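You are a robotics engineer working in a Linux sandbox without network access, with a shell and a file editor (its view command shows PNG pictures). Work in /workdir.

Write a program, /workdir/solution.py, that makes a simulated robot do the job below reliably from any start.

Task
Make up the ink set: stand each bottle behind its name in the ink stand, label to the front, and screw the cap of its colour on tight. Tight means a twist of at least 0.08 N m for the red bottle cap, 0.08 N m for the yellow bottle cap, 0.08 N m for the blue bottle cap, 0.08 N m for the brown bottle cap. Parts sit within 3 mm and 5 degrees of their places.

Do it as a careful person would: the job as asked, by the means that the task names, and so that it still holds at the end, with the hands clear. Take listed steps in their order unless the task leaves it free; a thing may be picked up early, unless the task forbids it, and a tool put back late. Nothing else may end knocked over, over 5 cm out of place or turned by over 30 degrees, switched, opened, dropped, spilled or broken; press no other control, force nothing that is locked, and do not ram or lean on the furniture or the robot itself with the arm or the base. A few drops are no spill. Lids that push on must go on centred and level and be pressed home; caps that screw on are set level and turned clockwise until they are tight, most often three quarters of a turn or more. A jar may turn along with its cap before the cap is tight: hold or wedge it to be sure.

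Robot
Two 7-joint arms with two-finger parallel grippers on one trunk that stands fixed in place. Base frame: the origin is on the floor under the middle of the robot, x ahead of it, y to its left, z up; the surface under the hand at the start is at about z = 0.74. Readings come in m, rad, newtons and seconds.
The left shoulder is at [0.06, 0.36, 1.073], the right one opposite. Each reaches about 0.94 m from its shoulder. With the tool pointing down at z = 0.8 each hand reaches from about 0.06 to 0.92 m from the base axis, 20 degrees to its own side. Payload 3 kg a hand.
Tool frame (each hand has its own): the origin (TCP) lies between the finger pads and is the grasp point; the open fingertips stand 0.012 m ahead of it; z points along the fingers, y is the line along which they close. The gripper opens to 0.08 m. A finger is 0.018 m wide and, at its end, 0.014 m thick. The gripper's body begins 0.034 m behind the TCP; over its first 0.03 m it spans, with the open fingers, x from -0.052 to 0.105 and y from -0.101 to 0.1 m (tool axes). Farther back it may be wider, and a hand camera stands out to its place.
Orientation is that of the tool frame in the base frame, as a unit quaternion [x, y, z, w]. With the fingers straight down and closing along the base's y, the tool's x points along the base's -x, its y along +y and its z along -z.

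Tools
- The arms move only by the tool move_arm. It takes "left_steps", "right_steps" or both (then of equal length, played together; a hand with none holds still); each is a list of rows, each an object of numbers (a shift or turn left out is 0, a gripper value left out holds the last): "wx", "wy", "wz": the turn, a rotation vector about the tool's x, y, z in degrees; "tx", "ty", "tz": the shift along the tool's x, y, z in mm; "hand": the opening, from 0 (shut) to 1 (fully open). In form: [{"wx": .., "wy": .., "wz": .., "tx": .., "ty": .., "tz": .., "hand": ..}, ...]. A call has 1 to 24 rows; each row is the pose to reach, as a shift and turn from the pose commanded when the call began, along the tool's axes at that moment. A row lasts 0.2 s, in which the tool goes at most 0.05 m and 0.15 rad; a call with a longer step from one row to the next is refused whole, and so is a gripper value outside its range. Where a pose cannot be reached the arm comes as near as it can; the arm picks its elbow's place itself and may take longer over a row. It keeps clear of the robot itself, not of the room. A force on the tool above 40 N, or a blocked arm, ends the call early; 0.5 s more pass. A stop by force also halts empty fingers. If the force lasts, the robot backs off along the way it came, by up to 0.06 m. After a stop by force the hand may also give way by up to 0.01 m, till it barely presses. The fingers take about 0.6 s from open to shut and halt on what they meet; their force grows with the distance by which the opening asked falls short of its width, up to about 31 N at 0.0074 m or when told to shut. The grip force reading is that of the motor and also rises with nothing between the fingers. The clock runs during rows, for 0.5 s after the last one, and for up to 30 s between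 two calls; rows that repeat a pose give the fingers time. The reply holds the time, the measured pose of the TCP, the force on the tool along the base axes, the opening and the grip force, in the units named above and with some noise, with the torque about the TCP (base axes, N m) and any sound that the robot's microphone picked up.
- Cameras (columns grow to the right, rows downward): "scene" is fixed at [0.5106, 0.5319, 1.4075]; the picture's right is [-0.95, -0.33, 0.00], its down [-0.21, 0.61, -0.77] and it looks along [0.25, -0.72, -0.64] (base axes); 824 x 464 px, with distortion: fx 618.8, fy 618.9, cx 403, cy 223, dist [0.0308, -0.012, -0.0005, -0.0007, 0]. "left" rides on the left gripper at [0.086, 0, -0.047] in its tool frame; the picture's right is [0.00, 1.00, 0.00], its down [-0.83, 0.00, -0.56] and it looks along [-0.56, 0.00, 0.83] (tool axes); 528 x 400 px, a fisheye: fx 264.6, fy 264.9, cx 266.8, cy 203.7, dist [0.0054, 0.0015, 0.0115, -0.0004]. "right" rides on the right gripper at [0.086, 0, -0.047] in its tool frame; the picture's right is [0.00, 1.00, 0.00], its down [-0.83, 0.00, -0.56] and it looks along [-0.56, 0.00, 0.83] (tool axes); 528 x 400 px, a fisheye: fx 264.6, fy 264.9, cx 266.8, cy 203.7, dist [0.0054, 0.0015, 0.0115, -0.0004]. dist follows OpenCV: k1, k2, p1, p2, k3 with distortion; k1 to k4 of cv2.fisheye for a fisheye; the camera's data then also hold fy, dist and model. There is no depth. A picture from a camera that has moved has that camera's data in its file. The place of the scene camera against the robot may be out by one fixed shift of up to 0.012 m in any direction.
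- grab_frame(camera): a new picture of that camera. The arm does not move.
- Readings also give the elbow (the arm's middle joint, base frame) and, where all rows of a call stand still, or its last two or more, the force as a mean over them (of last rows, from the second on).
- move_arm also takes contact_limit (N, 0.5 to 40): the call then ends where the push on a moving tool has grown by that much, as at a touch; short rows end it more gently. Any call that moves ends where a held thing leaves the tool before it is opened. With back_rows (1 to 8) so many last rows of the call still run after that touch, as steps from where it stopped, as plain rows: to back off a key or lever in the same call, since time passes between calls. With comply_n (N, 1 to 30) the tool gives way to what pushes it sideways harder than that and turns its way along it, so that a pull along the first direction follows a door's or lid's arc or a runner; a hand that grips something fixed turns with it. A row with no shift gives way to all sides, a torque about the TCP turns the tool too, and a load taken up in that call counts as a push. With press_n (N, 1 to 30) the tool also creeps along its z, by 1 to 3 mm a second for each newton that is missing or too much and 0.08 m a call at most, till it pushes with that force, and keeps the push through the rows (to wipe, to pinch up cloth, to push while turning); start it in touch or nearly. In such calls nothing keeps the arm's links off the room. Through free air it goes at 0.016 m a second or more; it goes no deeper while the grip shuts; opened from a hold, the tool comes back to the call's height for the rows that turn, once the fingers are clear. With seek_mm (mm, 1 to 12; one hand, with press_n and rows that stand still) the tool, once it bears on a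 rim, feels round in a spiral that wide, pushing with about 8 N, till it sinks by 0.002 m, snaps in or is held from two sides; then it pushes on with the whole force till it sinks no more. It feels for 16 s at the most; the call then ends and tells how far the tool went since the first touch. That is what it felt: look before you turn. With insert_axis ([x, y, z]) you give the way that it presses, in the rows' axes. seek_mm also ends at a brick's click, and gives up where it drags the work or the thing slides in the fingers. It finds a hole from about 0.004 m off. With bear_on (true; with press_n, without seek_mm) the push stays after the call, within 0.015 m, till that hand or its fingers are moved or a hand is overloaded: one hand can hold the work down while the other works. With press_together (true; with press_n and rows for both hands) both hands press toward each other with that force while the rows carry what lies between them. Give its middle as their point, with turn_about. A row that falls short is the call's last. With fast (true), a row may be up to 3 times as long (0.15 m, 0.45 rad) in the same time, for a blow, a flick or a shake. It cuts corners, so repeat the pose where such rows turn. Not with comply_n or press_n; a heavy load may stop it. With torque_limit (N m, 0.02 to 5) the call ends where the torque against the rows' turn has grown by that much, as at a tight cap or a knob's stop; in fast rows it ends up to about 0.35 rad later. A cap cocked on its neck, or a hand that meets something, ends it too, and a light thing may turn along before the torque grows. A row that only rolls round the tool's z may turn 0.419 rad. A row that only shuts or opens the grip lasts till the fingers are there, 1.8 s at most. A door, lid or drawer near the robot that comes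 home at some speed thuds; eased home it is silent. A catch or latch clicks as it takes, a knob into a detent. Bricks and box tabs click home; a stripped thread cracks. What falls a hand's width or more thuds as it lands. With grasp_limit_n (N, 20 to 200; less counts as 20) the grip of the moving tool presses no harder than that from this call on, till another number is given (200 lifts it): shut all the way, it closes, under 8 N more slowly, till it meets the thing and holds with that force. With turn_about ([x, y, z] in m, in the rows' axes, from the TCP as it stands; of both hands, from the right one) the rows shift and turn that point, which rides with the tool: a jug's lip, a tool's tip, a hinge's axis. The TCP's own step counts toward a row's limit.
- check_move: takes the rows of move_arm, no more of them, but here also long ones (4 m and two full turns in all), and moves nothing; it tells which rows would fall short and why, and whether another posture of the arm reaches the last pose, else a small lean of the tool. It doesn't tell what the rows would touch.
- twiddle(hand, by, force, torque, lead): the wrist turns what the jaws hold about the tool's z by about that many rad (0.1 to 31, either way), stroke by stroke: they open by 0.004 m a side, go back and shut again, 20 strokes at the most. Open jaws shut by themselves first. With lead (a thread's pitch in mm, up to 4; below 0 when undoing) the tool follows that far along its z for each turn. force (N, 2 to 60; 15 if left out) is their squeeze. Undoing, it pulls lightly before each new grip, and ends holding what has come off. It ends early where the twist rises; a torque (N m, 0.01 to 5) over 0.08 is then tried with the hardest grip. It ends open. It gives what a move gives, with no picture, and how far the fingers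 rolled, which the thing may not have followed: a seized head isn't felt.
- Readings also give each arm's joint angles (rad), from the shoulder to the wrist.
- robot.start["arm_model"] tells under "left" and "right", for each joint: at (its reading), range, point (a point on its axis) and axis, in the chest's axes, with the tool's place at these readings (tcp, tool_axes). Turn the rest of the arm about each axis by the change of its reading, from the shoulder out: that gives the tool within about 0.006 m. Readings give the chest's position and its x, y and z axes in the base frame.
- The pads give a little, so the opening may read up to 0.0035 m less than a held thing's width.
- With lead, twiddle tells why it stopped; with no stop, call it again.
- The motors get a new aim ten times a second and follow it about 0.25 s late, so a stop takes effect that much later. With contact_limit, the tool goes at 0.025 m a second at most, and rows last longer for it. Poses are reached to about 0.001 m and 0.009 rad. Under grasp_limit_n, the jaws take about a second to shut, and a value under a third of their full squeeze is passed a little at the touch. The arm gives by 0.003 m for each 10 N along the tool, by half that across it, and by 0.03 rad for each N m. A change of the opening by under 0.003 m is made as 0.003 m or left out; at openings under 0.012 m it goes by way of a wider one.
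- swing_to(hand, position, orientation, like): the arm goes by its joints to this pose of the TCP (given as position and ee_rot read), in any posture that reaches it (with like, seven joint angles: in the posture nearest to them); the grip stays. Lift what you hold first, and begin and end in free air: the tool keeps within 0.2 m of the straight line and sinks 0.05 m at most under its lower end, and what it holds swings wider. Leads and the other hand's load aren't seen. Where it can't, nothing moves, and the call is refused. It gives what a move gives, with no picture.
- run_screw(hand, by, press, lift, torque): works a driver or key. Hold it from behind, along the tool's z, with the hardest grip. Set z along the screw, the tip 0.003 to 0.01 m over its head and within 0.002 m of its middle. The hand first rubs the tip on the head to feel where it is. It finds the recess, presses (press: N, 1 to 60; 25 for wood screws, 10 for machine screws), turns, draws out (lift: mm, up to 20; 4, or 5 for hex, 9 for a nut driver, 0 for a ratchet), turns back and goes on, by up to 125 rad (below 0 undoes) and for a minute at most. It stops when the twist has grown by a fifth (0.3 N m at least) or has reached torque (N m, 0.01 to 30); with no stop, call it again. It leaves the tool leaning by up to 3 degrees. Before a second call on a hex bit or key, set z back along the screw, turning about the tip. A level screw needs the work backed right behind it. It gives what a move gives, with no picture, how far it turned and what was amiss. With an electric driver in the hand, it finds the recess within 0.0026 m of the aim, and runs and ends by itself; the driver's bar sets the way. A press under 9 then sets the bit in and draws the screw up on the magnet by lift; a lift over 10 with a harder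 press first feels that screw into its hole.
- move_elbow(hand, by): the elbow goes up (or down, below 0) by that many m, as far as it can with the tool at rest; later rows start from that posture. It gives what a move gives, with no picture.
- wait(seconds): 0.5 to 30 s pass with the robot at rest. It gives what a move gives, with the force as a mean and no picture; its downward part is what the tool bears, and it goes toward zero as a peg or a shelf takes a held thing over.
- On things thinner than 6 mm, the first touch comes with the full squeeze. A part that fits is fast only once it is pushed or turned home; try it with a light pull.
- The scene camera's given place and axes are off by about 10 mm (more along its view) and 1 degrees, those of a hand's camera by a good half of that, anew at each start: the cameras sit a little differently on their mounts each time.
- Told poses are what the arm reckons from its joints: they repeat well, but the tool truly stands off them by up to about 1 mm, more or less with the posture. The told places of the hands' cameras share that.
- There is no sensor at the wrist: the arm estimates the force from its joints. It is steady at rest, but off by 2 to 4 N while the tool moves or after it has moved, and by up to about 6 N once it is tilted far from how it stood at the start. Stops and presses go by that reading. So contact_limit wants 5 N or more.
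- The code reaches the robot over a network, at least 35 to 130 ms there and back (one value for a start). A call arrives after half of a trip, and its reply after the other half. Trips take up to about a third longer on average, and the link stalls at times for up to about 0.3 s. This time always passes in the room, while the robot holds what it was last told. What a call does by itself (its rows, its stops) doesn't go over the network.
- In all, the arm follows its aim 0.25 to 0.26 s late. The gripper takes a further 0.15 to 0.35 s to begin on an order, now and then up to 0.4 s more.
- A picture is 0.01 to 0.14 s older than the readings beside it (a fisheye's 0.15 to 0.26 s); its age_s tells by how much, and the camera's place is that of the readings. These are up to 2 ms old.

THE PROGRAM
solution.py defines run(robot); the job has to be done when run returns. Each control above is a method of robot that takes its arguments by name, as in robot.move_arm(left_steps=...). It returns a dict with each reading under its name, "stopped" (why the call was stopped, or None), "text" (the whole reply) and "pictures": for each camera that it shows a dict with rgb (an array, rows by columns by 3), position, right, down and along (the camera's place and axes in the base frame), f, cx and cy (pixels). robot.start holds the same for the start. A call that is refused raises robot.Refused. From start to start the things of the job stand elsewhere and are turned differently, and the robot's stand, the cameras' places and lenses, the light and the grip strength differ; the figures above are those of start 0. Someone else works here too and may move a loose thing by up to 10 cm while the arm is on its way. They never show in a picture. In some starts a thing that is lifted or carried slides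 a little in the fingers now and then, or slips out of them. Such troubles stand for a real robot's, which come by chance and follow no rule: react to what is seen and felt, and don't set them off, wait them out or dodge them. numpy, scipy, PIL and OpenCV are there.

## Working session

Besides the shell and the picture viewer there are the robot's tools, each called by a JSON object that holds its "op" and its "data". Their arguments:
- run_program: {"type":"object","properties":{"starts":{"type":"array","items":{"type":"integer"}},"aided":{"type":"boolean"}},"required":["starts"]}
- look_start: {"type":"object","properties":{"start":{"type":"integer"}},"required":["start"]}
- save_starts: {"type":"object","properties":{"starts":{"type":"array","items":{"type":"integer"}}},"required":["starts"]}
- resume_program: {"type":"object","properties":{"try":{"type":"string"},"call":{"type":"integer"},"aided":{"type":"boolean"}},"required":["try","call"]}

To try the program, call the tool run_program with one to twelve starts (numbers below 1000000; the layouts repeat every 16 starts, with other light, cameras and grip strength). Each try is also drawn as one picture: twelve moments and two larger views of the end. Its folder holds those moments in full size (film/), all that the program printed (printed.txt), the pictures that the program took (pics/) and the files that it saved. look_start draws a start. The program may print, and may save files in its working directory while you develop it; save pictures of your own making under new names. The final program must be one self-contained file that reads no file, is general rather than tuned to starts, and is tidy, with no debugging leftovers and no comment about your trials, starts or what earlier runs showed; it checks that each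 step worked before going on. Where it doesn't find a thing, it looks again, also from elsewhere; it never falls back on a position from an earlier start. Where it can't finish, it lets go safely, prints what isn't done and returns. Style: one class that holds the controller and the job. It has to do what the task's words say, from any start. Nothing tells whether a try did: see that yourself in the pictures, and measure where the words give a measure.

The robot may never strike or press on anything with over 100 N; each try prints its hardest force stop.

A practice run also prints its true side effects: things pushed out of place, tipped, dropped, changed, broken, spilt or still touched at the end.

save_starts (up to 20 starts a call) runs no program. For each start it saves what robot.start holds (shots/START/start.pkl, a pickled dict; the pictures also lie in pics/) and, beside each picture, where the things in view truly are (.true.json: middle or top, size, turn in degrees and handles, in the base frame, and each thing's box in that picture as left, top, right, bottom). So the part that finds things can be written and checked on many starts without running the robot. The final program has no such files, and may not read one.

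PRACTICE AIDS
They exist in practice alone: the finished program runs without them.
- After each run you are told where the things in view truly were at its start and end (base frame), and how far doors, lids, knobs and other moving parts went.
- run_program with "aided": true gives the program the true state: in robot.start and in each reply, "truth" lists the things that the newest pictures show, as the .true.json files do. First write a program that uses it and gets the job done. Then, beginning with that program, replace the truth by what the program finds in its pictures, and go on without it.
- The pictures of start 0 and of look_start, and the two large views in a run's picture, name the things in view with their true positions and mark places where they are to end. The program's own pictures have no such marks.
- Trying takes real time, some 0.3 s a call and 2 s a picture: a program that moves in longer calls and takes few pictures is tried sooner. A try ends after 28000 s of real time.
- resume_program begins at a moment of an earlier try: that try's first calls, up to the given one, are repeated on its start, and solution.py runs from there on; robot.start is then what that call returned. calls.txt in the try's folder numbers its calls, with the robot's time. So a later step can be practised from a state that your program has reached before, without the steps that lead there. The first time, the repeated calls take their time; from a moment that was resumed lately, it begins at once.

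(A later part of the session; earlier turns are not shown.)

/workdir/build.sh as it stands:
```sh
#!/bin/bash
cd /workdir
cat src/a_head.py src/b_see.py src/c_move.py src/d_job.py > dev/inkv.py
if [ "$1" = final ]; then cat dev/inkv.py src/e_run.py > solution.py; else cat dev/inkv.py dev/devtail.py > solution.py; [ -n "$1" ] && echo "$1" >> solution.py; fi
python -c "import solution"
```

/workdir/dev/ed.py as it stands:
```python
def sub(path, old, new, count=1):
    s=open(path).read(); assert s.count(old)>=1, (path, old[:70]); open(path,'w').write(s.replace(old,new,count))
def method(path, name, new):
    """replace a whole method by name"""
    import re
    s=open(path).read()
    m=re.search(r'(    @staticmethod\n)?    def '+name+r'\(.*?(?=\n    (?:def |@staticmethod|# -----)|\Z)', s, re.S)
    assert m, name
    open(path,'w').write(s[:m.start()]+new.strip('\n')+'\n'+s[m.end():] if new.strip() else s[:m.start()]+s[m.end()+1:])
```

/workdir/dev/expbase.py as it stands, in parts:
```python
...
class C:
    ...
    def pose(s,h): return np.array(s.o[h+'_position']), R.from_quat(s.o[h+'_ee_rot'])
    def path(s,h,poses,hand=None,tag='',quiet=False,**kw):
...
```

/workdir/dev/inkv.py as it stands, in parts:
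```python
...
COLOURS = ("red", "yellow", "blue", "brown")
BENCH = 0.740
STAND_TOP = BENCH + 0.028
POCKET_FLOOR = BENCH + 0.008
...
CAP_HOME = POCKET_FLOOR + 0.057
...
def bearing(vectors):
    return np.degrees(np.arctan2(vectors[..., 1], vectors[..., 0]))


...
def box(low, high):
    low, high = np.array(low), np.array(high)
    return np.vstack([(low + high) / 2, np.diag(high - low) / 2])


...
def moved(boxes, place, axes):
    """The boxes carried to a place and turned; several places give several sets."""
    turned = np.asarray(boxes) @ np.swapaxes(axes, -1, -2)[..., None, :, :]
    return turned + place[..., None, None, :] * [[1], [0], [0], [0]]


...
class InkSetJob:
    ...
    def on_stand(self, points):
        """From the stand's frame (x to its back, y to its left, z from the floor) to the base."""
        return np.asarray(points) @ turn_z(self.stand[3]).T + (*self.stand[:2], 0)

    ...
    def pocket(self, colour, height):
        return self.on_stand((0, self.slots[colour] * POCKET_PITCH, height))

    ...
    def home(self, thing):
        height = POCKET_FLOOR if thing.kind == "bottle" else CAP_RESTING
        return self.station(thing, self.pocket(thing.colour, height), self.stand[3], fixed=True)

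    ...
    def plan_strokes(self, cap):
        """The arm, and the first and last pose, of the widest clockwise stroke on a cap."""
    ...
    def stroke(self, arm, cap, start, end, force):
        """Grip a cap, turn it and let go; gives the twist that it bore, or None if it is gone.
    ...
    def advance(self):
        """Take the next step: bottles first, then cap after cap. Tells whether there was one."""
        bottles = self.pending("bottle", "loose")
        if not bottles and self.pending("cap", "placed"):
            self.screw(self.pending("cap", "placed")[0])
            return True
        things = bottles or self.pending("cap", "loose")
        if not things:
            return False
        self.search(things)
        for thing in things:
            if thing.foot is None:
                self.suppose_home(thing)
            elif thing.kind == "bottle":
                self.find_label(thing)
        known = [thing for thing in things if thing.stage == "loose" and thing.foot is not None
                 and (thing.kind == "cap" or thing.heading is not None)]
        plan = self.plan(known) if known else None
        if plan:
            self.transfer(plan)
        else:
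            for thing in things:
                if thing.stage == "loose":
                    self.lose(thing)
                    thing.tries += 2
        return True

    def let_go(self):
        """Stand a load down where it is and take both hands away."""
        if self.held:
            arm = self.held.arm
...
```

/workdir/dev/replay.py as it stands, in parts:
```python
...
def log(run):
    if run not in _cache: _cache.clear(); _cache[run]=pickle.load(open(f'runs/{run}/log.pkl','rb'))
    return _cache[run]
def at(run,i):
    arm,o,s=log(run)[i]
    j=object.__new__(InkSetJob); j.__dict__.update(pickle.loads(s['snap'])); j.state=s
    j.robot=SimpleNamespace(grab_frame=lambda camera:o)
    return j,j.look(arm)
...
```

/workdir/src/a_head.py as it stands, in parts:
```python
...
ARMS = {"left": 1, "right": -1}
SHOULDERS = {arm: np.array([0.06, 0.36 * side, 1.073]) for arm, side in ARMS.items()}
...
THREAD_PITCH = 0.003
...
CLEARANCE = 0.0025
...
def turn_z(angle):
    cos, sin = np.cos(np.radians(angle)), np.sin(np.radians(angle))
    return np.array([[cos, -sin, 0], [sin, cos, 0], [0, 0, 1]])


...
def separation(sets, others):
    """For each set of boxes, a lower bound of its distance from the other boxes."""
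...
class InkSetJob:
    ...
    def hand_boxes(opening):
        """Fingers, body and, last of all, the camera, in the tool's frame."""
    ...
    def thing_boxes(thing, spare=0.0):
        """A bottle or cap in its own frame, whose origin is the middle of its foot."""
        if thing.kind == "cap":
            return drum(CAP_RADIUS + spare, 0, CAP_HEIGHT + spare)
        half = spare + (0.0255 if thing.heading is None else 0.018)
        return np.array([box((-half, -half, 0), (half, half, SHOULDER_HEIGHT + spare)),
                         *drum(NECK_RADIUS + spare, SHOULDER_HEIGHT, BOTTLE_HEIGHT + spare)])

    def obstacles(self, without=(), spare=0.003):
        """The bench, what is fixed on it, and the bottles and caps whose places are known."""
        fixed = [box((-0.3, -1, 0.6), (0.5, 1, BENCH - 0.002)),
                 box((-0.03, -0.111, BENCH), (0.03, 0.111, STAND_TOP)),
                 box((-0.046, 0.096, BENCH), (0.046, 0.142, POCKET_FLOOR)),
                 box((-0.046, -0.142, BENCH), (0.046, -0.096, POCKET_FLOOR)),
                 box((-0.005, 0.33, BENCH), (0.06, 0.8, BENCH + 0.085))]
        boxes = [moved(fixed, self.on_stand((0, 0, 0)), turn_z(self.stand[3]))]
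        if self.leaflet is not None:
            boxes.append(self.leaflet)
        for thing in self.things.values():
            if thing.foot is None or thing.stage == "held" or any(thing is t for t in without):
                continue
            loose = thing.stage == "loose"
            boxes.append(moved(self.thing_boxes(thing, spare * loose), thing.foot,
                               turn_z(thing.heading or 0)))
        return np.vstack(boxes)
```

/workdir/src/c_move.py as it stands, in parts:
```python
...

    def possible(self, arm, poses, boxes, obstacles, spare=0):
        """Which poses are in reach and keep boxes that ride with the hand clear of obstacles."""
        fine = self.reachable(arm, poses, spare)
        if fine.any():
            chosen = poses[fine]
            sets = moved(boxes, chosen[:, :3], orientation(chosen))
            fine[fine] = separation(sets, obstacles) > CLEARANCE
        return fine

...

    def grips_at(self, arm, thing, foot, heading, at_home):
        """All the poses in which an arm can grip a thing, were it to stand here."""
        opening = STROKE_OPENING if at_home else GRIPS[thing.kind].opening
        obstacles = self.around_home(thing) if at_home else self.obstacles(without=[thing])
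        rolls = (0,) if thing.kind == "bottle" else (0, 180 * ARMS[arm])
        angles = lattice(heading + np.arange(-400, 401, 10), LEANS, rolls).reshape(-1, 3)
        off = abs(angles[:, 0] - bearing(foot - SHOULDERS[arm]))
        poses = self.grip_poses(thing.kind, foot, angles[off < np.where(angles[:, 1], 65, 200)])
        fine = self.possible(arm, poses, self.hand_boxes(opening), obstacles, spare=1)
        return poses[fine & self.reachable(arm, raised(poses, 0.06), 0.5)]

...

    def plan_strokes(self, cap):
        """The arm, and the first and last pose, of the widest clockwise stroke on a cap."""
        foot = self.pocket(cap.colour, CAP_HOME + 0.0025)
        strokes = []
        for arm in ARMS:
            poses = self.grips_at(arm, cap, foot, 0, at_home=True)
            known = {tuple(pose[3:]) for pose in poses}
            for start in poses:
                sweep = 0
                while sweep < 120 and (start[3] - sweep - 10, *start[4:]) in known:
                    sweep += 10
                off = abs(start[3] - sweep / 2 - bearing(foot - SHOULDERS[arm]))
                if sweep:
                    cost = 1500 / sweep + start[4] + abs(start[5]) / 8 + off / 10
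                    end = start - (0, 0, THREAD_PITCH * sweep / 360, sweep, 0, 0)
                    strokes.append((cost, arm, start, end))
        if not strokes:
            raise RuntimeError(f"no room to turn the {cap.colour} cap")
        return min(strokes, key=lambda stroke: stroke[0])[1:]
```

```bash
cd /workdir && cat > dev/t22.py <<'EOF'
import sys; sys.path.insert(0,'dev')
from replay import *
import inkv,time
j,v=at('018_start124',69); j.held=None
L0=j.leaflet.copy(); S0=j.stand.copy()
print('leaflet foot rel', L0[0,0]-L0[0,3]-(*S0[:2],0))
def setup(x,y,yaw,ldx,ldy,lyaw,lift):
    j.stand=np.array([x,y,STAND_TOP,yaw])
    slant=Rotation.from_euler("ZY",(yaw+lyaw,25),degrees=True).as_matrix()
    j.leaflet=moved([box((-0.004,-0.23,0),(0.03,0.23,0.31))],j.on_stand((ldx,ldy,BENCH)),slant)
    for c in COLOURS:
        b=j.things['bottle',c]; b.stage='placed'; b.foot=j.pocket(c,POCKET_FLOOR); b.heading=yaw
        cap=j.things['cap',c]; cap.stage='tight'; cap.foot=j.pocket(c,CAP_HOME+lift)
for x,y in eval(sys.argv[1]):
  for yaw,ldx,ldy,lyaw,lift in eval(sys.argv[2]):
    setup(x,y,yaw,ldx,ldy,lyaw,lift); out=[]
    for c in COLOURS:
        cap=j.things['cap',c]; t=time.time()
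        try: arm,s,e=j.plan_strokes(cap); o=f"{arm[0]} {s[3]:4.0f}..{e[3]:4.0f} l{s[4]:2.0f} r{s[5]:4.0f}"
        except RuntimeError: o='NONE'.ljust(22)
        n=sum(map(len,j.home(cap).grips.values())); cap.stage='tight'
        out.append(o+f" n{n:3d}")
    print((x,y,yaw,ldx,lyaw,lift),' | '.join(out))
print(time.time()-t)
EOF
python dev/t22.py "[(.88,y) for y in (-.07,-.02,.03,.08,.13)]+[(.83,.03),(.83,-.07),(.83,.13)]" "[(0,.10,.05,-5,0),(-.6,.10,-.05,5,0.0015),(0.6,.095,0,0,0)]"; grep -h "leaflet" -o runs/018_start*/printed.txt | head -1; python - <<'EOF'
import sys; sys.path.insert(0,'/workdir/dev')
from replay import *
import glob,os
for r in sorted(glob.glob('/workdir/runs/01[78]*')):
    r=os.path.basename(r); s=pickle.loads(log(r)[-1][2]['snap']); L=s['leaflet'][0]
    foot=L[0]-L[3]-L[1]*(0.013/0.017); S=s['stand']
    print(r,(foot[:2]-S[:2])*1000,bearing(L[2])-90)
EOF
```

```text
leaflet foot rel [0.11 0.05 0.73]
(0.88, -0.07, 0, 0.1, -5, 0) r   40..  10 l44 r   0 n 23 | r   10.. -10 l39 r   0 n 33 | r   30..  10 l21 r   0 n 58 | r   50.. -20 l21 r   0 n 84
(0.88, -0.07, -0.6, 0.1, 5, 0.0015) r   30..  10 l44 r   0 n 23 | r   10.. -10 l39 r   0 n 29 | r   30..  10 l21 r   0 n 52 | r   50.. -20 l21 r   0 n 86
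(0.88, -0.07, 0.6, 0.095, 0, 0) r   40..  10 l44 r   0 n 23 | r   10.. -10 l39 r   0 n 33 | r   30..  10 l21 r   0 n 59 | r   50.. -20 l21 r   0 n 84
(0.88, -0.02, 0, 0.1, -5, 0) l   20.. -10 l39 r   0 n 46 | l    0.. -10 l44 r   0 n 22 | r   10.. -10 l39 r   0 n 35 | r   30..   0 l21 r   0 n 69
(0.88, -0.02, -0.6, 0.1, 5, 0.0015) l   20.. -10 l39 r   0 n 41 | l    0.. -10 l44 r   0 n 22 | r   10.. -10 l39 r   0 n 31 | r   30..   0 l21 r   0 n 65
(0.88, -0.02, 0.6, 0.095, 0, 0) l   20.. -10 l39 r   0 n 49 | l    0.. -10 l44 r   0 n 24 | r   10.. -10 l39 r   0 n 36 | r   10.. -20 l27 r   0 n 67
(0.88, 0.03, 0, 0.1, -5, 0) l    0.. -40 l21 r   0 n 69 | l   10.. -10 l33 r   0 n 42 | l    0.. -10 l44 r   0 n 25 | r   10.. -20 l44 r   0 n 40
(0.88, 0.03, -0.6, 0.1, 5, 0.0015) l    0.. -40 l21 r   0 n 66 | l   10.. -10 l33 r   0 n 38 | l    0.. -10 l44 r   0 n 25 | r   10.. -20 l44 r   0 n 40
(0.88, 0.03, 0.6, 0.095, 0, 0) l   10.. -40 l21 r   0 n 73 | l   10.. -10 l33 r   0 n 43 | l    0.. -10 l44 r   0 n 23 | r   10.. -20 l44 r   0 n 38
(0.88, 0.08, 0, 0.1, -5, 0) l   30.. -50 l21 r   0 n 92 | l    0.. -40 l21 r   0 n 62 | l   10.. -10 l33 r   0 n 41 | l    0.. -40 l44 r   0 n 27
(0.88, 0.08, -0.6, 0.1, 5, 0.0015) l   30.. -50 l21 r   0 n 88 | l    0.. -40 l21 r   0 n 55 | l   10.. -10 l33 r   0 n 37 | l    0.. -40 l44 r   0 n 30
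(0.88, 0.08, 0.6, 0.095, 0, 0) l   30.. -60 l21 r   0 n 96 | l    0.. -40 l21 r   0 n 64 | l   10.. -10 l33 r   0 n 41 | l    0.. -40 l44 r   0 n 26
(0.88, 0.13, 0, 0.1, -5, 0) l   30.. -50 l15 r   0 n107 | l   30.. -50 l21 r   0 n 85 | l    0.. -40 l21 r   0 n 64 | l   10.. -50 l33 r   0 n 43
(0.88, 0.13, -0.6, 0.1, 5, 0.0015) l   30.. -50 l15 r   0 n104 | l   30.. -50 l21 r   0 n 77 | l    0.. -40 l21 r   0 n 57 | l   10.. -50 l33 r   0 n 43
(0.88, 0.13, 0.6, 0.095, 0, 0) l   30.. -50 l15 r   0 n108 | l   30.. -50 l21 r   0 n 86 | l    0.. -30 l21 r   0 n 65 | l   10.. -50 l33 r   0 n 41
(0.83, 0.03, 0, 0.1, -5, 0) l   40.. -80 l 8 r   0 n143 | l   30.. -70 l15 r   0 n145 | l   10.. -60 l21 r   0 n142 | r   70.. -20 l15 r   0 n159
(0.83, 0.03, -0.6, 0.1, 5, 0.0015) l   40.. -80 l 8 r   0 n137 | l   30.. -70 l15 r   0 n133 | l   10.. -60 l21 r   0 n130 | r   70.. -20 l15 r   0 n154
(0.83, 0.03, 0.6, 0.095, 0, 0) l   40.. -80 l 8 r   0 n143 | l   30.. -70 l15 r   0 n145 | l   10.. -60 l21 r   0 n141 | r   70.. -20 l15 r   0 n155
(0.83, -0.07, 0, 0.1, -5, 0) l   10.. -60 l21 r   0 n156 | r   60.. -20 l15 r   0 n148 | r   70.. -30 l 8 r   0 n137 | r   80.. -40 l 0 r   0 n190
(0.83, -0.07, -0.6, 0.1, 5, 0.0015) l   10.. -60 l21 r   0 n148 | r   60.. -20 l15 r   0 n135 | r   70.. -30 l 8 r   0 n130 | r   80.. -40 l 0 r   0 n187
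(0.83, -0.07, 0.6, 0.095, 0, 0) l   10.. -60 l21 r   0 n162 | r   60.. -20 l15 r   0 n147 | r   70.. -30 l 8 r   0 n137 | r   80.. -40 l 0 r   0 n193
(0.83, 0.13, 0, 0.1, -5, 0) l   50.. -70 l 0 r   0 n189 | l   50.. -70 l 0 r   0 n186 | l   40.. -80 l 8 r   0 n134 | l   20.. -70 l15 r   0 n152
(0.83, 0.13, -0.6, 0.1, 5, 0.0015) l   50.. -70 l 0 r   0 n185 | l   50.. -70 l 0 r   0 n179 | l   40.. -80 l 8 r   0 n126 | l   30.. -70 l15 r   0 n145
(0.83, 0.13, 0.6, 0.095, 0, 0) l   50.. -70 l 0 r   0 n189 | l   50.. -70 l 0 r   0 n181 | l   40.. -80 l 8 r   0 n134 | l   20.. -70 l15 r   0 n148
0.04937458038330078
017_start59 [93.26 29.05] -5.8914644764209925
017_start61 [ 76.74 -26.25] -3.7542509646246174
017_start62 [ 83.8  -16.09] -0.10293798028740753
017_start63 [ 78.44 113.92] 4.263275985717655
017_start64 [ 96.25 107.78] 4.113688435423526
017_start66 [98.21 37.49] -6.030367229609084
017_start68 [110.17 -14.13] -2.130577328633592
017_start69 [ 90.51 -19.9 ] -9.864010998232573
017_start71 [95.01 99.33] 4.117810399847386
017_start73 [89.02  2.57] 8.080708908983382
017_start76 [94.32 48.06] -1.7843116614274237
017_start92 [95.74 57.5 ] -1.7863225505098086
018_start108 [97.43 50.39] -1.9030813673960978
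018_start124 [99.97 53.21] -2.185224773502938
018_start65 [81.37 53.19] -1.700063767232109
018_start67 [89.14 76.67] -4.182748346377011
018_start70 [ 80.72 -68.33] 2.2494740213308404
018_start72 [101.63  24.67] -5.936845623969447
018_start74 [100.46 -61.29] 4.010757156044434
018_start75 [92.03 26.57] -5.47284109130149
018_start76 [94.49 46.61] -1.8660206472560361
018_start77 [ 76.04 -26.06] -3.8734195052764306
018_start78 [ 78.09 -14.14] 2.2235648481743766
018_start79 [ 79.84 110.36] 3.9773701437267164
```

```bash
cd /workdir && cat > /tmp/e3.py <<'EOF'
import sys; sys.path.insert(0,'dev')
from ed import *
sub('src/a_head.py','''            loose = thing.stage == "loose"
            boxes.append(moved(self.thing_boxes(thing, spare * loose), thing.foot,
                               turn_z(thing.heading or 0)))
''','''            if thing.stage == "loose":
                boxes.append(moved(self.thing_boxes(thing, spare), thing.foot,
                                   turn_z(thing.heading or 0)))
            else:
                height = CAP_HOME if thing.stage == "tight" else thing.foot[2]
                boxes.append(moved(self.thing_boxes(thing), self.pocket(thing.colour, height),
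                                   turn_z(self.stand[3])))
''')
EOF
python /tmp/e3.py && ./build.sh && sed -i 's/^for x,y in eval(sys.argv\[1\]):/inkv.CLEARANCE=float(sys.argv[3])\nfor x,y in eval(sys.argv[1]):/' dev/t22.py && for c in 0.0025 0.0035 0.0045; do echo $c; python dev/t22.py "[(.88,y) for y in (-.07,-.02,.03,.08)]+[(.884,.026),(.884,.034),(.9,.03)]" "[(-.7,.09,.05,-5,0),(0.7,.09,0,0,0)]" $c; done
```

```text
0.0025
leaflet foot rel [0.11 0.05 0.73]
(0.88, -0.07, -0.7, 0.09, -5, 0) r   30..  10 l44 r   0 n 23 | r   10.. -10 l39 r   0 n 33 | r   30..  10 l21 r   0 n 60 | r   50.. -20 l21 r   0 n 89
(0.88, -0.07, 0.7, 0.09, 0, 0) r   40..  10 l44 r   0 n 23 | r   10.. -10 l39 r   0 n 33 | r   30..  10 l21 r   0 n 59 | r   50.. -20 l21 r   0 n 84
(0.88, -0.02, -0.7, 0.09, -5, 0) l   20.. -10 l39 r   0 n 45 | l    0.. -10 l44 r   0 n 22 | r   10.. -10 l39 r   0 n 35 | r   30..   0 l21 r   0 n 70
(0.88, -0.02, 0.7, 0.09, 0, 0) l   20.. -10 l39 r   0 n 49 | l    0.. -10 l44 r   0 n 24 | r   10.. -10 l39 r   0 n 36 | r   10.. -20 l27 r   0 n 65
(0.88, 0.03, -0.7, 0.09, -5, 0) l    0.. -40 l21 r   0 n 69 | l   10.. -10 l33 r   0 n 42 | l    0.. -10 l44 r   0 n 25 | r   10.. -20 l44 r   0 n 44
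(0.88, 0.03, 0.7, 0.09, 0, 0) l   10.. -40 l21 r   0 n 73 | l   10.. -10 l33 r   0 n 44 | l    0.. -10 l44 r   0 n 23 | r   10.. -20 l44 r   0 n 38
(0.88, 0.08, -0.7, 0.09, -5, 0) l   30.. -50 l21 r   0 n 91 | l    0.. -40 l21 r   0 n 62 | l   10.. -10 l33 r   0 n 41 | l    0.. -40 l44 r   0 n 30
(0.88, 0.08, 0.7, 0.09, 0, 0) l   30.. -60 l21 r   0 n 97 | l    0.. -40 l21 r   0 n 64 | l   10.. -10 l33 r   0 n 41 | l    0.. -40 l44 r   0 n 24
(0.884, 0.026, -0.7, 0.09, -5, 0) l   30.. -10 l39 r   0 n 58 | l   10.. -10 l39 r   0 n 33 | NONE                   n 13 | r   10.. -20 l44 r   0 n 38
(0.884, 0.026, 0.7, 0.09, 0, 0) l   20.. -10 l27 r   0 n 64 | l   10.. -10 l39 r   0 n 35 | NONE                   n 13 | r   10.. -20 l44 r   0 n 35
(0.884, 0.034, -0.7, 0.09, -5, 0) l   30.. -10 l33 r   0 n 66 | l   10.. -10 l33 r   0 n 40 | l    0.. -10 l44 r   0 n 17 | r   10.. -10 l39 r   0 n 34
(0.884, 0.034, 0.7, 0.09, 0, 0) l    0.. -30 l21 r   0 n 69 | l   10.. -10 l33 r   0 n 43 | l    0.. -10 l44 r   0 n 11 | r   10.. -10 l39 r   0 n 32
(0.9, 0.03, -0.7, 0.09, -5, 0) l   20.. -10 l39 r   0 n 36 | l    0.. -10 l44 r   0 n 16 | NONE                   n  0 | r   10..   0 l44 r   0 n 15
(0.9, 0.03, 0.7, 0.09, 0, 0) l   20.. -10 l39 r   0 n 42 | l    0.. -10 l44 r   0 n 18 | NONE                   n  0 | r   10..   0 l44 r   0 n 10
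0.007842063903808594
0.0035
leaflet foot rel [0.11 0.05 0.73]
(0.88, -0.07, -0.7, 0.09, -5, 0) r   30..  10 l44 r   0 n 11 | r    0.. -10 l39 r   0 n 11 | r   60..  40 l33 r   0 n 18 | r    0.. -40 l33 r   0 n 59
(0.88, -0.07, 0.7, 0.09, 0, 0) r   40..  10 l44 r   0 n 11 | r   10..   0 l33 r   0 n 11 | r   60..  40 l33 r   0 n 16 | r   10.. -40 l33 r   0 n 57
(0.88, -0.02, -0.7, 0.09, -5, 0) l   20.. -10 l39 r   0 n 24 | l    0.. -10 l44 r   0 n  5 | r   50..  40 l33 r   0 n 11 | r    0.. -30 l33 r   0 n 44
(0.88, -0.02, 0.7, 0.09, 0, 0) l  -40.. -60 l39 r   0 n 27 | NONE                   n  5 | r   10..   0 l33 r   0 n 11 | r   10.. -20 l27 r   0 n 40
(0.88, 0.03, -0.7, 0.09, -5, 0) l   30.. -10 l33 r   0 n 44 | l    0.. -10 l33 r   0 n 11 | l    0.. -10 l44 r   0 n  5 | r   60..  40 l39 r   0 n 22
(0.88, 0.03, 0.7, 0.09, 0, 0) l   30..   0 l33 r   0 n 47 | l  -40.. -50 l33 r   0 n 12 | NONE                   n  5 | r   10.. -20 l44 r   0 n 21
(0.88, 0.08, -0.7, 0.09, -5, 0) l   40.. -10 l27 r   0 n 63 | l  -40.. -60 l33 r   0 n 19 | l    0.. -10 l33 r   0 n 11 | l    0.. -40 l44 r   0 n 18
(0.88, 0.08, 0.7, 0.09, 0, 0) l   40..   0 l27 r   0 n 68 | l  -40.. -60 l33 r   0 n 20 | l  -40.. -50 l33 r   0 n 11 | l    0.. -40 l44 r   0 n 14
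(0.884, 0.026, -0.7, 0.09, -5, 0) l   30.. -10 l39 r   0 n 35 | l    0.. -10 l33 r   0 n 10 | NONE                   n  2 | r   60..  40 l44 r   0 n 20
(0.884, 0.026, 0.7, 0.09, 0, 0) l   30..   0 l39 r   0 n 38 | l   10..   0 l39 r   0 n 11 | NONE                   n  2 | r   10.. -20 l44 r   0 n 18
(0.884, 0.034, -0.7, 0.09, -5, 0) l   30.. -10 l33 r   0 n 42 | l    0.. -10 l33 r   0 n 11 | l    0.. -10 l44 r   0 n  3 | r   60..  40 l44 r   0 n 16
(0.884, 0.034, 0.7, 0.09, 0, 0) l   30..   0 l33 r   0 n 44 | l  -40.. -50 l33 r   0 n 11 | NONE                   n  3 | r   10.. -10 l39 r   0 n 15
(0.9, 0.03, -0.7, 0.09, -5, 0) l   20.. -10 l39 r   0 n 21 | l    0.. -10 l44 r   0 n  5 | NONE                   n  0 | NONE                   n  3
(0.9, 0.03, 0.7, 0.09, 0, 0) l   20..   0 l39 r   0 n 23 | NONE                   n  6 | NONE                   n  0 | r   10..   0 l44 r   0 n  3
0.00787043571472168
0.0045
leaflet foot rel [0.11 0.05 0.73]
(0.88, -0.07, -0.7, 0.09, -5, 0) l  -40.. -50 l44 r   0 n  8 | NONE                   n 11 | r   50..  40 l27 r   0 n 18 | r   70..  40 l33 r   0 n 46
(0.88, -0.07, 0.7, 0.09, 0, 0) l  -40.. -50 l44 r   0 n  8 | r   50..  40 l33 r   0 n 11 | r   60..  40 l33 r   0 n 16 | r   70..  40 l33 r   0 n 44
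(0.88, -0.02, -0.7, 0.09, -5, 0) l  -40.. -60 l39 r   0 n 17 | NONE                   n  5 | r   50..  40 l33 r   0 n 11 | r   70..  40 l39 r   0 n 35
(0.88, -0.02, 0.7, 0.09, 0, 0) l  -40.. -60 l39 r   0 n 20 | NONE                   n  5 | r   50..  40 l33 r   0 n 11 | r   70..  40 l44 r   0 n 31
(0.88, 0.03, -0.7, 0.09, -5, 0) l  -40.. -70 l39 r   0 n 35 | l  -40.. -50 l33 r   0 n 11 | NONE                   n  5 | r   60..  40 l39 r   0 n 15
(0.88, 0.03, 0.7, 0.09, 0, 0) l  -40.. -70 l39 r   0 n 36 | l  -40.. -50 l33 r   0 n 12 | NONE                   n  5 | r   60..  40 l44 r   0 n 14
(0.88, 0.08, -0.7, 0.09, -5, 0) l  -40.. -70 l33 r   0 n 50 | l  -40.. -60 l33 r   0 n 19 | l  -40.. -50 l33 r   0 n 11 | NONE                   n 13
(0.88, 0.08, 0.7, 0.09, 0, 0) l  -40.. -70 l33 r   0 n 53 | l  -40.. -50 l27 r   0 n 20 | l  -40.. -50 l33 r   0 n 11 | NONE                   n  9
(0.884, 0.026, -0.7, 0.09, -5, 0) l  -40.. -70 l44 r   0 n 26 | NONE                   n 10 | NONE                   n  2 | r   60..  40 l44 r   0 n 15
(0.884, 0.026, 0.7, 0.09, 0, 0) l  -40.. -70 l44 r   0 n 29 | NONE                   n 11 | NONE                   n  2 | r   60..  40 l44 r   0 n 13
(0.884, 0.034, -0.7, 0.09, -5, 0) l  -40.. -70 l44 r   0 n 33 | l  -40.. -50 l33 r   0 n 11 | NONE                   n  3 | r   60..  40 l44 r   0 n 12
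(0.884, 0.034, 0.7, 0.09, 0, 0) l  -40.. -70 l44 r   0 n 35 | l  -40.. -50 l33 r   0 n 11 | NONE                   n  3 | r   50..  40 l39 r   0 n 11
(0.9, 0.03, -0.7, 0.09, -5, 0) l  -40.. -60 l44 r   0 n 14 | NONE                   n  5 | NONE                   n  0 | NONE                   n  3
(0.9, 0.03, 0.7, 0.09, 0, 0) l  -40.. -60 l44 r   0 n 16 | NONE                   n  6 | NONE                   n  0 | NONE                   n  3
0.008040189743041992
```

```bash
cd /workdir && cat > /tmp/e4.py <<'EOF'
import sys; sys.path.insert(0,'dev')
from ed import *
sub('src/c_move.py','def possible(self, arm, poses, boxes, obstacles, spare=0):','def possible(self, arm, poses, boxes, obstacles, spare=0, clearance=CLEARANCE):')
sub('src/c_move.py','separation(sets, obstacles) > CLEARANCE','separation(sets, obstacles) > clearance')
sub('src/c_move.py','def grips_at(self, arm, thing, foot, heading, at_home):','def grips_at(self, arm, thing, foot, heading, at_home, clearance=CLEARANCE):')
sub('src/c_move.py','self.hand_boxes(opening), obstacles, spare=1)','self.hand_boxes(opening), obstacles, 1, clearance)')
method('src/c_move.py','plan_strokes','''
    def plan_strokes(self, cap):
        """The arm, and the first and last pose, of a wide and upright stroke that turns a cap.

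        The fingers pass closer to the neighbouring caps only where that widens a short stroke.
        """
        foot = self.pocket(cap.colour, CAP_HOME + 0.0025)
        strokes = []
        for arm, (clearance, penalty) in product(ARMS, ((CLEARANCE, 0), (0.001, 60))):
            poses = self.grips_at(arm, cap, foot, 0, True, clearance)
            known = {tuple(pose[3:]) for pose in poses}
            for start in poses:
                sweep = 0
                while sweep < 120 and (start[3] - sweep - 10, *start[4:]) in known:
                    sweep += 10
                off = abs(start[3] - sweep / 2 - bearing(foot - SHOULDERS[arm]))
                if sweep:
                    cost = 1500 / sweep + start[4] + abs(start[5]) / 8 + off / 10 + penalty
                    end = start - (0, 0, THREAD_PITCH * sweep / 360, sweep, 0, 0)
                    strokes.append((cost, arm, start, end))
        if not strokes:
            raise RuntimeError(f"no room to turn the {cap.colour} cap")
        return min(strokes, key=lambda stroke: stroke[0])[1:]
''')
EOF
python /tmp/e4.py && ./build.sh && for c in 0.0025; do echo $c; python dev/t22.py "[(.88,y) for y in (-.07,-.02,.03,.08)]+[(.884,.026),(.884,.034),(.89,.03)]" "[(-.7,.09,.05,-5,0),(0.7,.09,0,0,0)]" $c; done; tail -5 src/c_move.py
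```

```text
0.0025
leaflet foot rel [0.11 0.05 0.73]
(0.88, -0.07, -0.7, 0.09, -5, 0) r   30..  10 l44 r   0 n 23 | r   10.. -10 l39 r   0 n 33 | r   30..  10 l21 r   0 n 60 | r   50.. -20 l21 r   0 n 89
(0.88, -0.07, 0.7, 0.09, 0, 0) r   40..  10 l44 r   0 n 23 | r   10.. -10 l39 r   0 n 33 | r   30..  10 l21 r   0 n 59 | r   50.. -20 l21 r   0 n 84
(0.88, -0.02, -0.7, 0.09, -5, 0) l   20.. -10 l39 r   0 n 45 | l    0.. -50 l44 r   0 n 22 | r   10.. -10 l39 r   0 n 35 | r   30..   0 l21 r   0 n 70
(0.88, -0.02, 0.7, 0.09, 0, 0) l   20.. -10 l39 r   0 n 49 | l    0.. -40 l44 r   0 n 24 | r   10.. -10 l39 r   0 n 36 | r   10.. -20 l27 r   0 n 65
(0.88, 0.03, -0.7, 0.09, -5, 0) l    0.. -40 l21 r   0 n 69 | l   10.. -10 l33 r   0 n 42 | l    0.. -50 l44 r   0 n 25 | r   10.. -20 l44 r   0 n 44
(0.88, 0.03, 0.7, 0.09, 0, 0) l   10.. -40 l21 r   0 n 73 | l   10.. -10 l33 r   0 n 44 | l    0.. -40 l44 r   0 n 23 | r   10.. -20 l44 r   0 n 38
(0.88, 0.08, -0.7, 0.09, -5, 0) l   30.. -50 l21 r   0 n 91 | l    0.. -40 l21 r   0 n 62 | l   10.. -10 l33 r   0 n 41 | l    0.. -40 l44 r   0 n 30
(0.88, 0.08, 0.7, 0.09, 0, 0) l   30.. -60 l21 r   0 n 97 | l    0.. -40 l21 r   0 n 64 | l   10.. -10 l33 r   0 n 41 | l    0.. -40 l44 r   0 n 24
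(0.884, 0.026, -0.7, 0.09, -5, 0) l   30.. -10 l39 r   0 n 58 | l   10.. -10 l39 r   0 n 33 | r   40..  10 l44 r   0 n 13 | r   10.. -20 l44 r   0 n 38
(0.884, 0.026, 0.7, 0.09, 0, 0) l   20.. -10 l27 r   0 n 64 | l   10.. -10 l39 r   0 n 35 | l  -10.. -30 l44 r   0 n 13 | r   10.. -20 l44 r   0 n 35
(0.884, 0.034, -0.7, 0.09, -5, 0) l   30.. -10 l33 r   0 n 66 | l   10.. -10 l33 r   0 n 40 | l    0.. -40 l44 r   0 n 17 | r   10.. -10 l39 r   0 n 34
(0.884, 0.034, 0.7, 0.09, 0, 0) l    0.. -30 l21 r   0 n 69 | l   10.. -10 l33 r   0 n 43 | l    0.. -40 l44 r   0 n 11 | r   10.. -10 l39 r   0 n 32
(0.89, 0.03, -0.7, 0.09, -5, 0) l   30.. -10 l39 r   0 n 52 | l   10.. -10 l39 r   0 n 31 | NONE                   n  0 | r   10.. -10 l39 r   0 n 30
(0.89, 0.03, 0.7, 0.09, 0, 0) l   30.. -10 l39 r   0 n 55 | l   10.. -10 l39 r   0 n 32 | NONE                   n  0 | r   10.. -10 l44 r   0 n 26
0.01815056800842285
                    end = start - (0, 0, THREAD_PITCH * sweep / 360, sweep, 0, 0)
                    strokes.append((cost, arm, start, end))
        if not strokes:
            raise RuntimeError(f"no room to turn the {cap.colour} cap")
        return min(strokes, key=lambda stroke: stroke[0])[1:]
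```

```bash
cd /workdir && for f in $(grep -l "DROPPED" runs/*/trace.txt); do if ! grep -q INJECTED $f; then echo $f; grep -B2 "DROPPED" $f | grep -v "measure" | cut -c1-200;  grep -B12 DROPPED $f | grep "PLAN " | tail -1 | sed 's/.* = //' | cut -c1-150; fi; done; ls runs | wc -l; grep -h INJECTED runs/*/trace.txt | cut -c1-200
```

```text
runs/014_start23/trace.txt
 110.0  PICK = True 
 113.3  MOVE left False [829.9   3.4 847.3 -29.5  20.9   0. ] err [-108.2  117.6    0.4] [  0.1  -0.1 -13.3] F [0.7, -0.3, 0.7] Tz -0.28 op 0.0 stopped in row 8 (left hand): the held thing left the to
 113.3  DROPPED blue bottle [721.7 121.  847.7 -42.7  21.    0. ] 0.0
plan(blue bottle left home [683.7 221.8 810.9 -47.4  21.    0. ] -> [829.9   3.1 818.9 -29.7  21.    0. ]) cpu 0.1
runs/016_start50/trace.txt
 167.5  PICK = True 
 168.7  DROPPED brown bottle [670.3 167.7 822.4  86.3  15.    0. ] 0.0131
--
 227.0  PICK = True 
 229.5  MOVE right False [831.3 -47.9 847.5  19.4  14.7   0. ] err [-158.3  200.7    0.4] [-0.  -0.2 67. ] F [0.0, -0.4, -1.4] Tz 0.08 op 0.0 stopped in row 3 (right hand): the held thing left the too
 229.5  DROPPED brown bottle [673.  152.8 847.9  86.3  15.    0. ] 0.0
plan(brown bottle right home [674.2 168.4 810.4  89.3  15.    0. ] -> [831.  -47.9 818.4  20.1  15.    0. ]) cpu 0.1
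runs/016_start56/trace.txt
  94.9  PICK = True 
  96.7  MOVE left False [780.1 106.3 845.5  -0.2   0.    0. ] err [-160.2  -71.4  -20.4] [0.1 0.  0.9] F [-0.7, -1.3, -0.4] Tz -0.07 op 0.0 stopped in row 1 (left hand): the held thing left the tool; 
  96.7  DROPPED yellow bottle [619.9  34.9 825.1   0.8   0.    0. ] 0.0
plan(yellow bottle left home [619.6  34.6 808.5   0.8   0.    0. ] -> [780.2 106.1 816.5   0.1   0.    0. ]) cpu 0.1
runs/016_start58/trace.txt
 125.5  PICK = True 
 128.4  MOVE right False [781.6 -46.1 847.5 -30.3  15.    0. ] err [-117.1  158.3    0.6] [ -0.1  -0.1 116.7] F [0.7, 1.8, 0.8] Tz -0.07 op 0.0 stopped in row 5 (right hand): the held thing left the t
 128.4  DROPPED blue bottle [664.5 112.2 848.1  86.6  15.    0. ] 0.0
plan(blue bottle right home [651.1 147.5 810.4 100.5  15.    0. ] -> [780.1 -46.  818.4 -30.   15.    0. ]) cpu 0.1
runs/017_start63/trace.txt
 150.4  PICK = True 
 152.5  MOVE left False [758.  215.9 822.4 -25.7  15.    0. ] err [0.  0.2 1.7] [-0.2  0.1 -0.1] F [0.4, 1.1, 0.9] Tz -0.04 op 0.0 stopped in row 3 (left hand): the held thing left the tool; the comma
 152.5  DROPPED brown bottle [758.  216.1 824.1 -25.7  15.    0. ] 0.0
plan(brown bottle left home [760.  214.  810.4 -25.7  15.    0. ] -> [781.8 -47.  818.4 -29.8  15.    0. ]) cpu 0.0
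runs/017_start92/trace.txt
 136.7  PICK = True 
 138.4  MOVE left False [759.4  49.7 823.3 -29.7  27.    0. ] err [-0.5 -0.4  1.3] [ 0.  -0.   0.4] F [1.0, -0.5, -0.6] Tz 0.01 op 0.0 stopped in row 3 (left hand): the held thing left the tool; the c
 138.4  DROPPED yellow bottle [758.9  49.3 824.6 -29.7  27.    0. ] 0.0
plan(yellow bottle left home [760.7  49.8 811.3 -29.7  27.    0. ] -> [880.1  56.4 819.3 -29.7  27.    0. ]) cpu 0.0
runs/018_start77/trace.txt
 127.6  PICK = True 
 130.1  MOVE left False [730.8  54.2 853.8  19.5   8.2   0. ] err [-99.2 129.4  -0.7] [ -0.    0.3 -29.6] F [0.6, 0.7, 0.0] Tz 0.18 op 0.0 stopped in row 3 (left hand): the held thing left the tool; t
 130.1  DROPPED blue bottle [631.6 183.6 853.1 -10.    8.    0. ] 0.0
plan(blue bottle left home [631.2 198.2 809.6 -12.2   8.    0. ] -> [730.7  54.3 817.6  20.1   8.    0. ]) cpu 0.1
65
 201.6  INJECTED yellow cap hand [ -0.1  25.5 842.8] [(array([-300.2,  132.4,    8. ]), 0, -38.0)]
 225.9  INJECTED brown cap hand [-33.1 -95.3 843.9] [(array([ -84.9, -122.5,  748. ]), 0, -78.0)]
 243.2  INJECTED blue cap hand [  0.2 -25.6 844.6] [(array([ 44.2,  53.1, 754. ]), 90, -177.0)]
 271.8  INJECTED red cap hand [-52.6 -80.7 843.8] [(array([-151.3,  -50.8,  748. ]), 180, -155.0)]
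 244.1  INJECTED yellow cap hand [  0.3  25.7 842.6] [(array([  0.9,  26.1, 819. ]), 0, 103.0)]
 263.5  INJECTED brown cap hand [-79.9 -83.7 843. ] [(array([-120.4,  -85.6,  748. ]), 0, -78.0)]
 284.2  INJECTED red cap hand [  1.4  77.4 841.1] [(array([-72.4,  75.7, 748. ]), 180, -97.0)]
 302.1  INJECTED blue cap hand [ -21.5 -157.1  843.6] [(array([ -29.6, -225.1,  748. ]), 180, 36.0)]
 200.4  INJECTED yellow cap hand [-69. -95. 895.] [(array([ -90.2, -141.9,  754. ]), 90, 36.0)]
 230.6  INJECTED red cap hand [  0.2  77.8 843. ] [(array([  1.,  78., 819.]), 0, -95.0)]
 256.3  INJECTED blue cap hand [ -15.3 -150.1  894.9] [(array([ -18.3, -268. ,  748. ]), 0, -90.0)]
 197.0  INJECTED yellow cap hand [-29.3   9.3 844. ] [(array([-59.4, -12. , 748. ]), 0, -66.0)]
```

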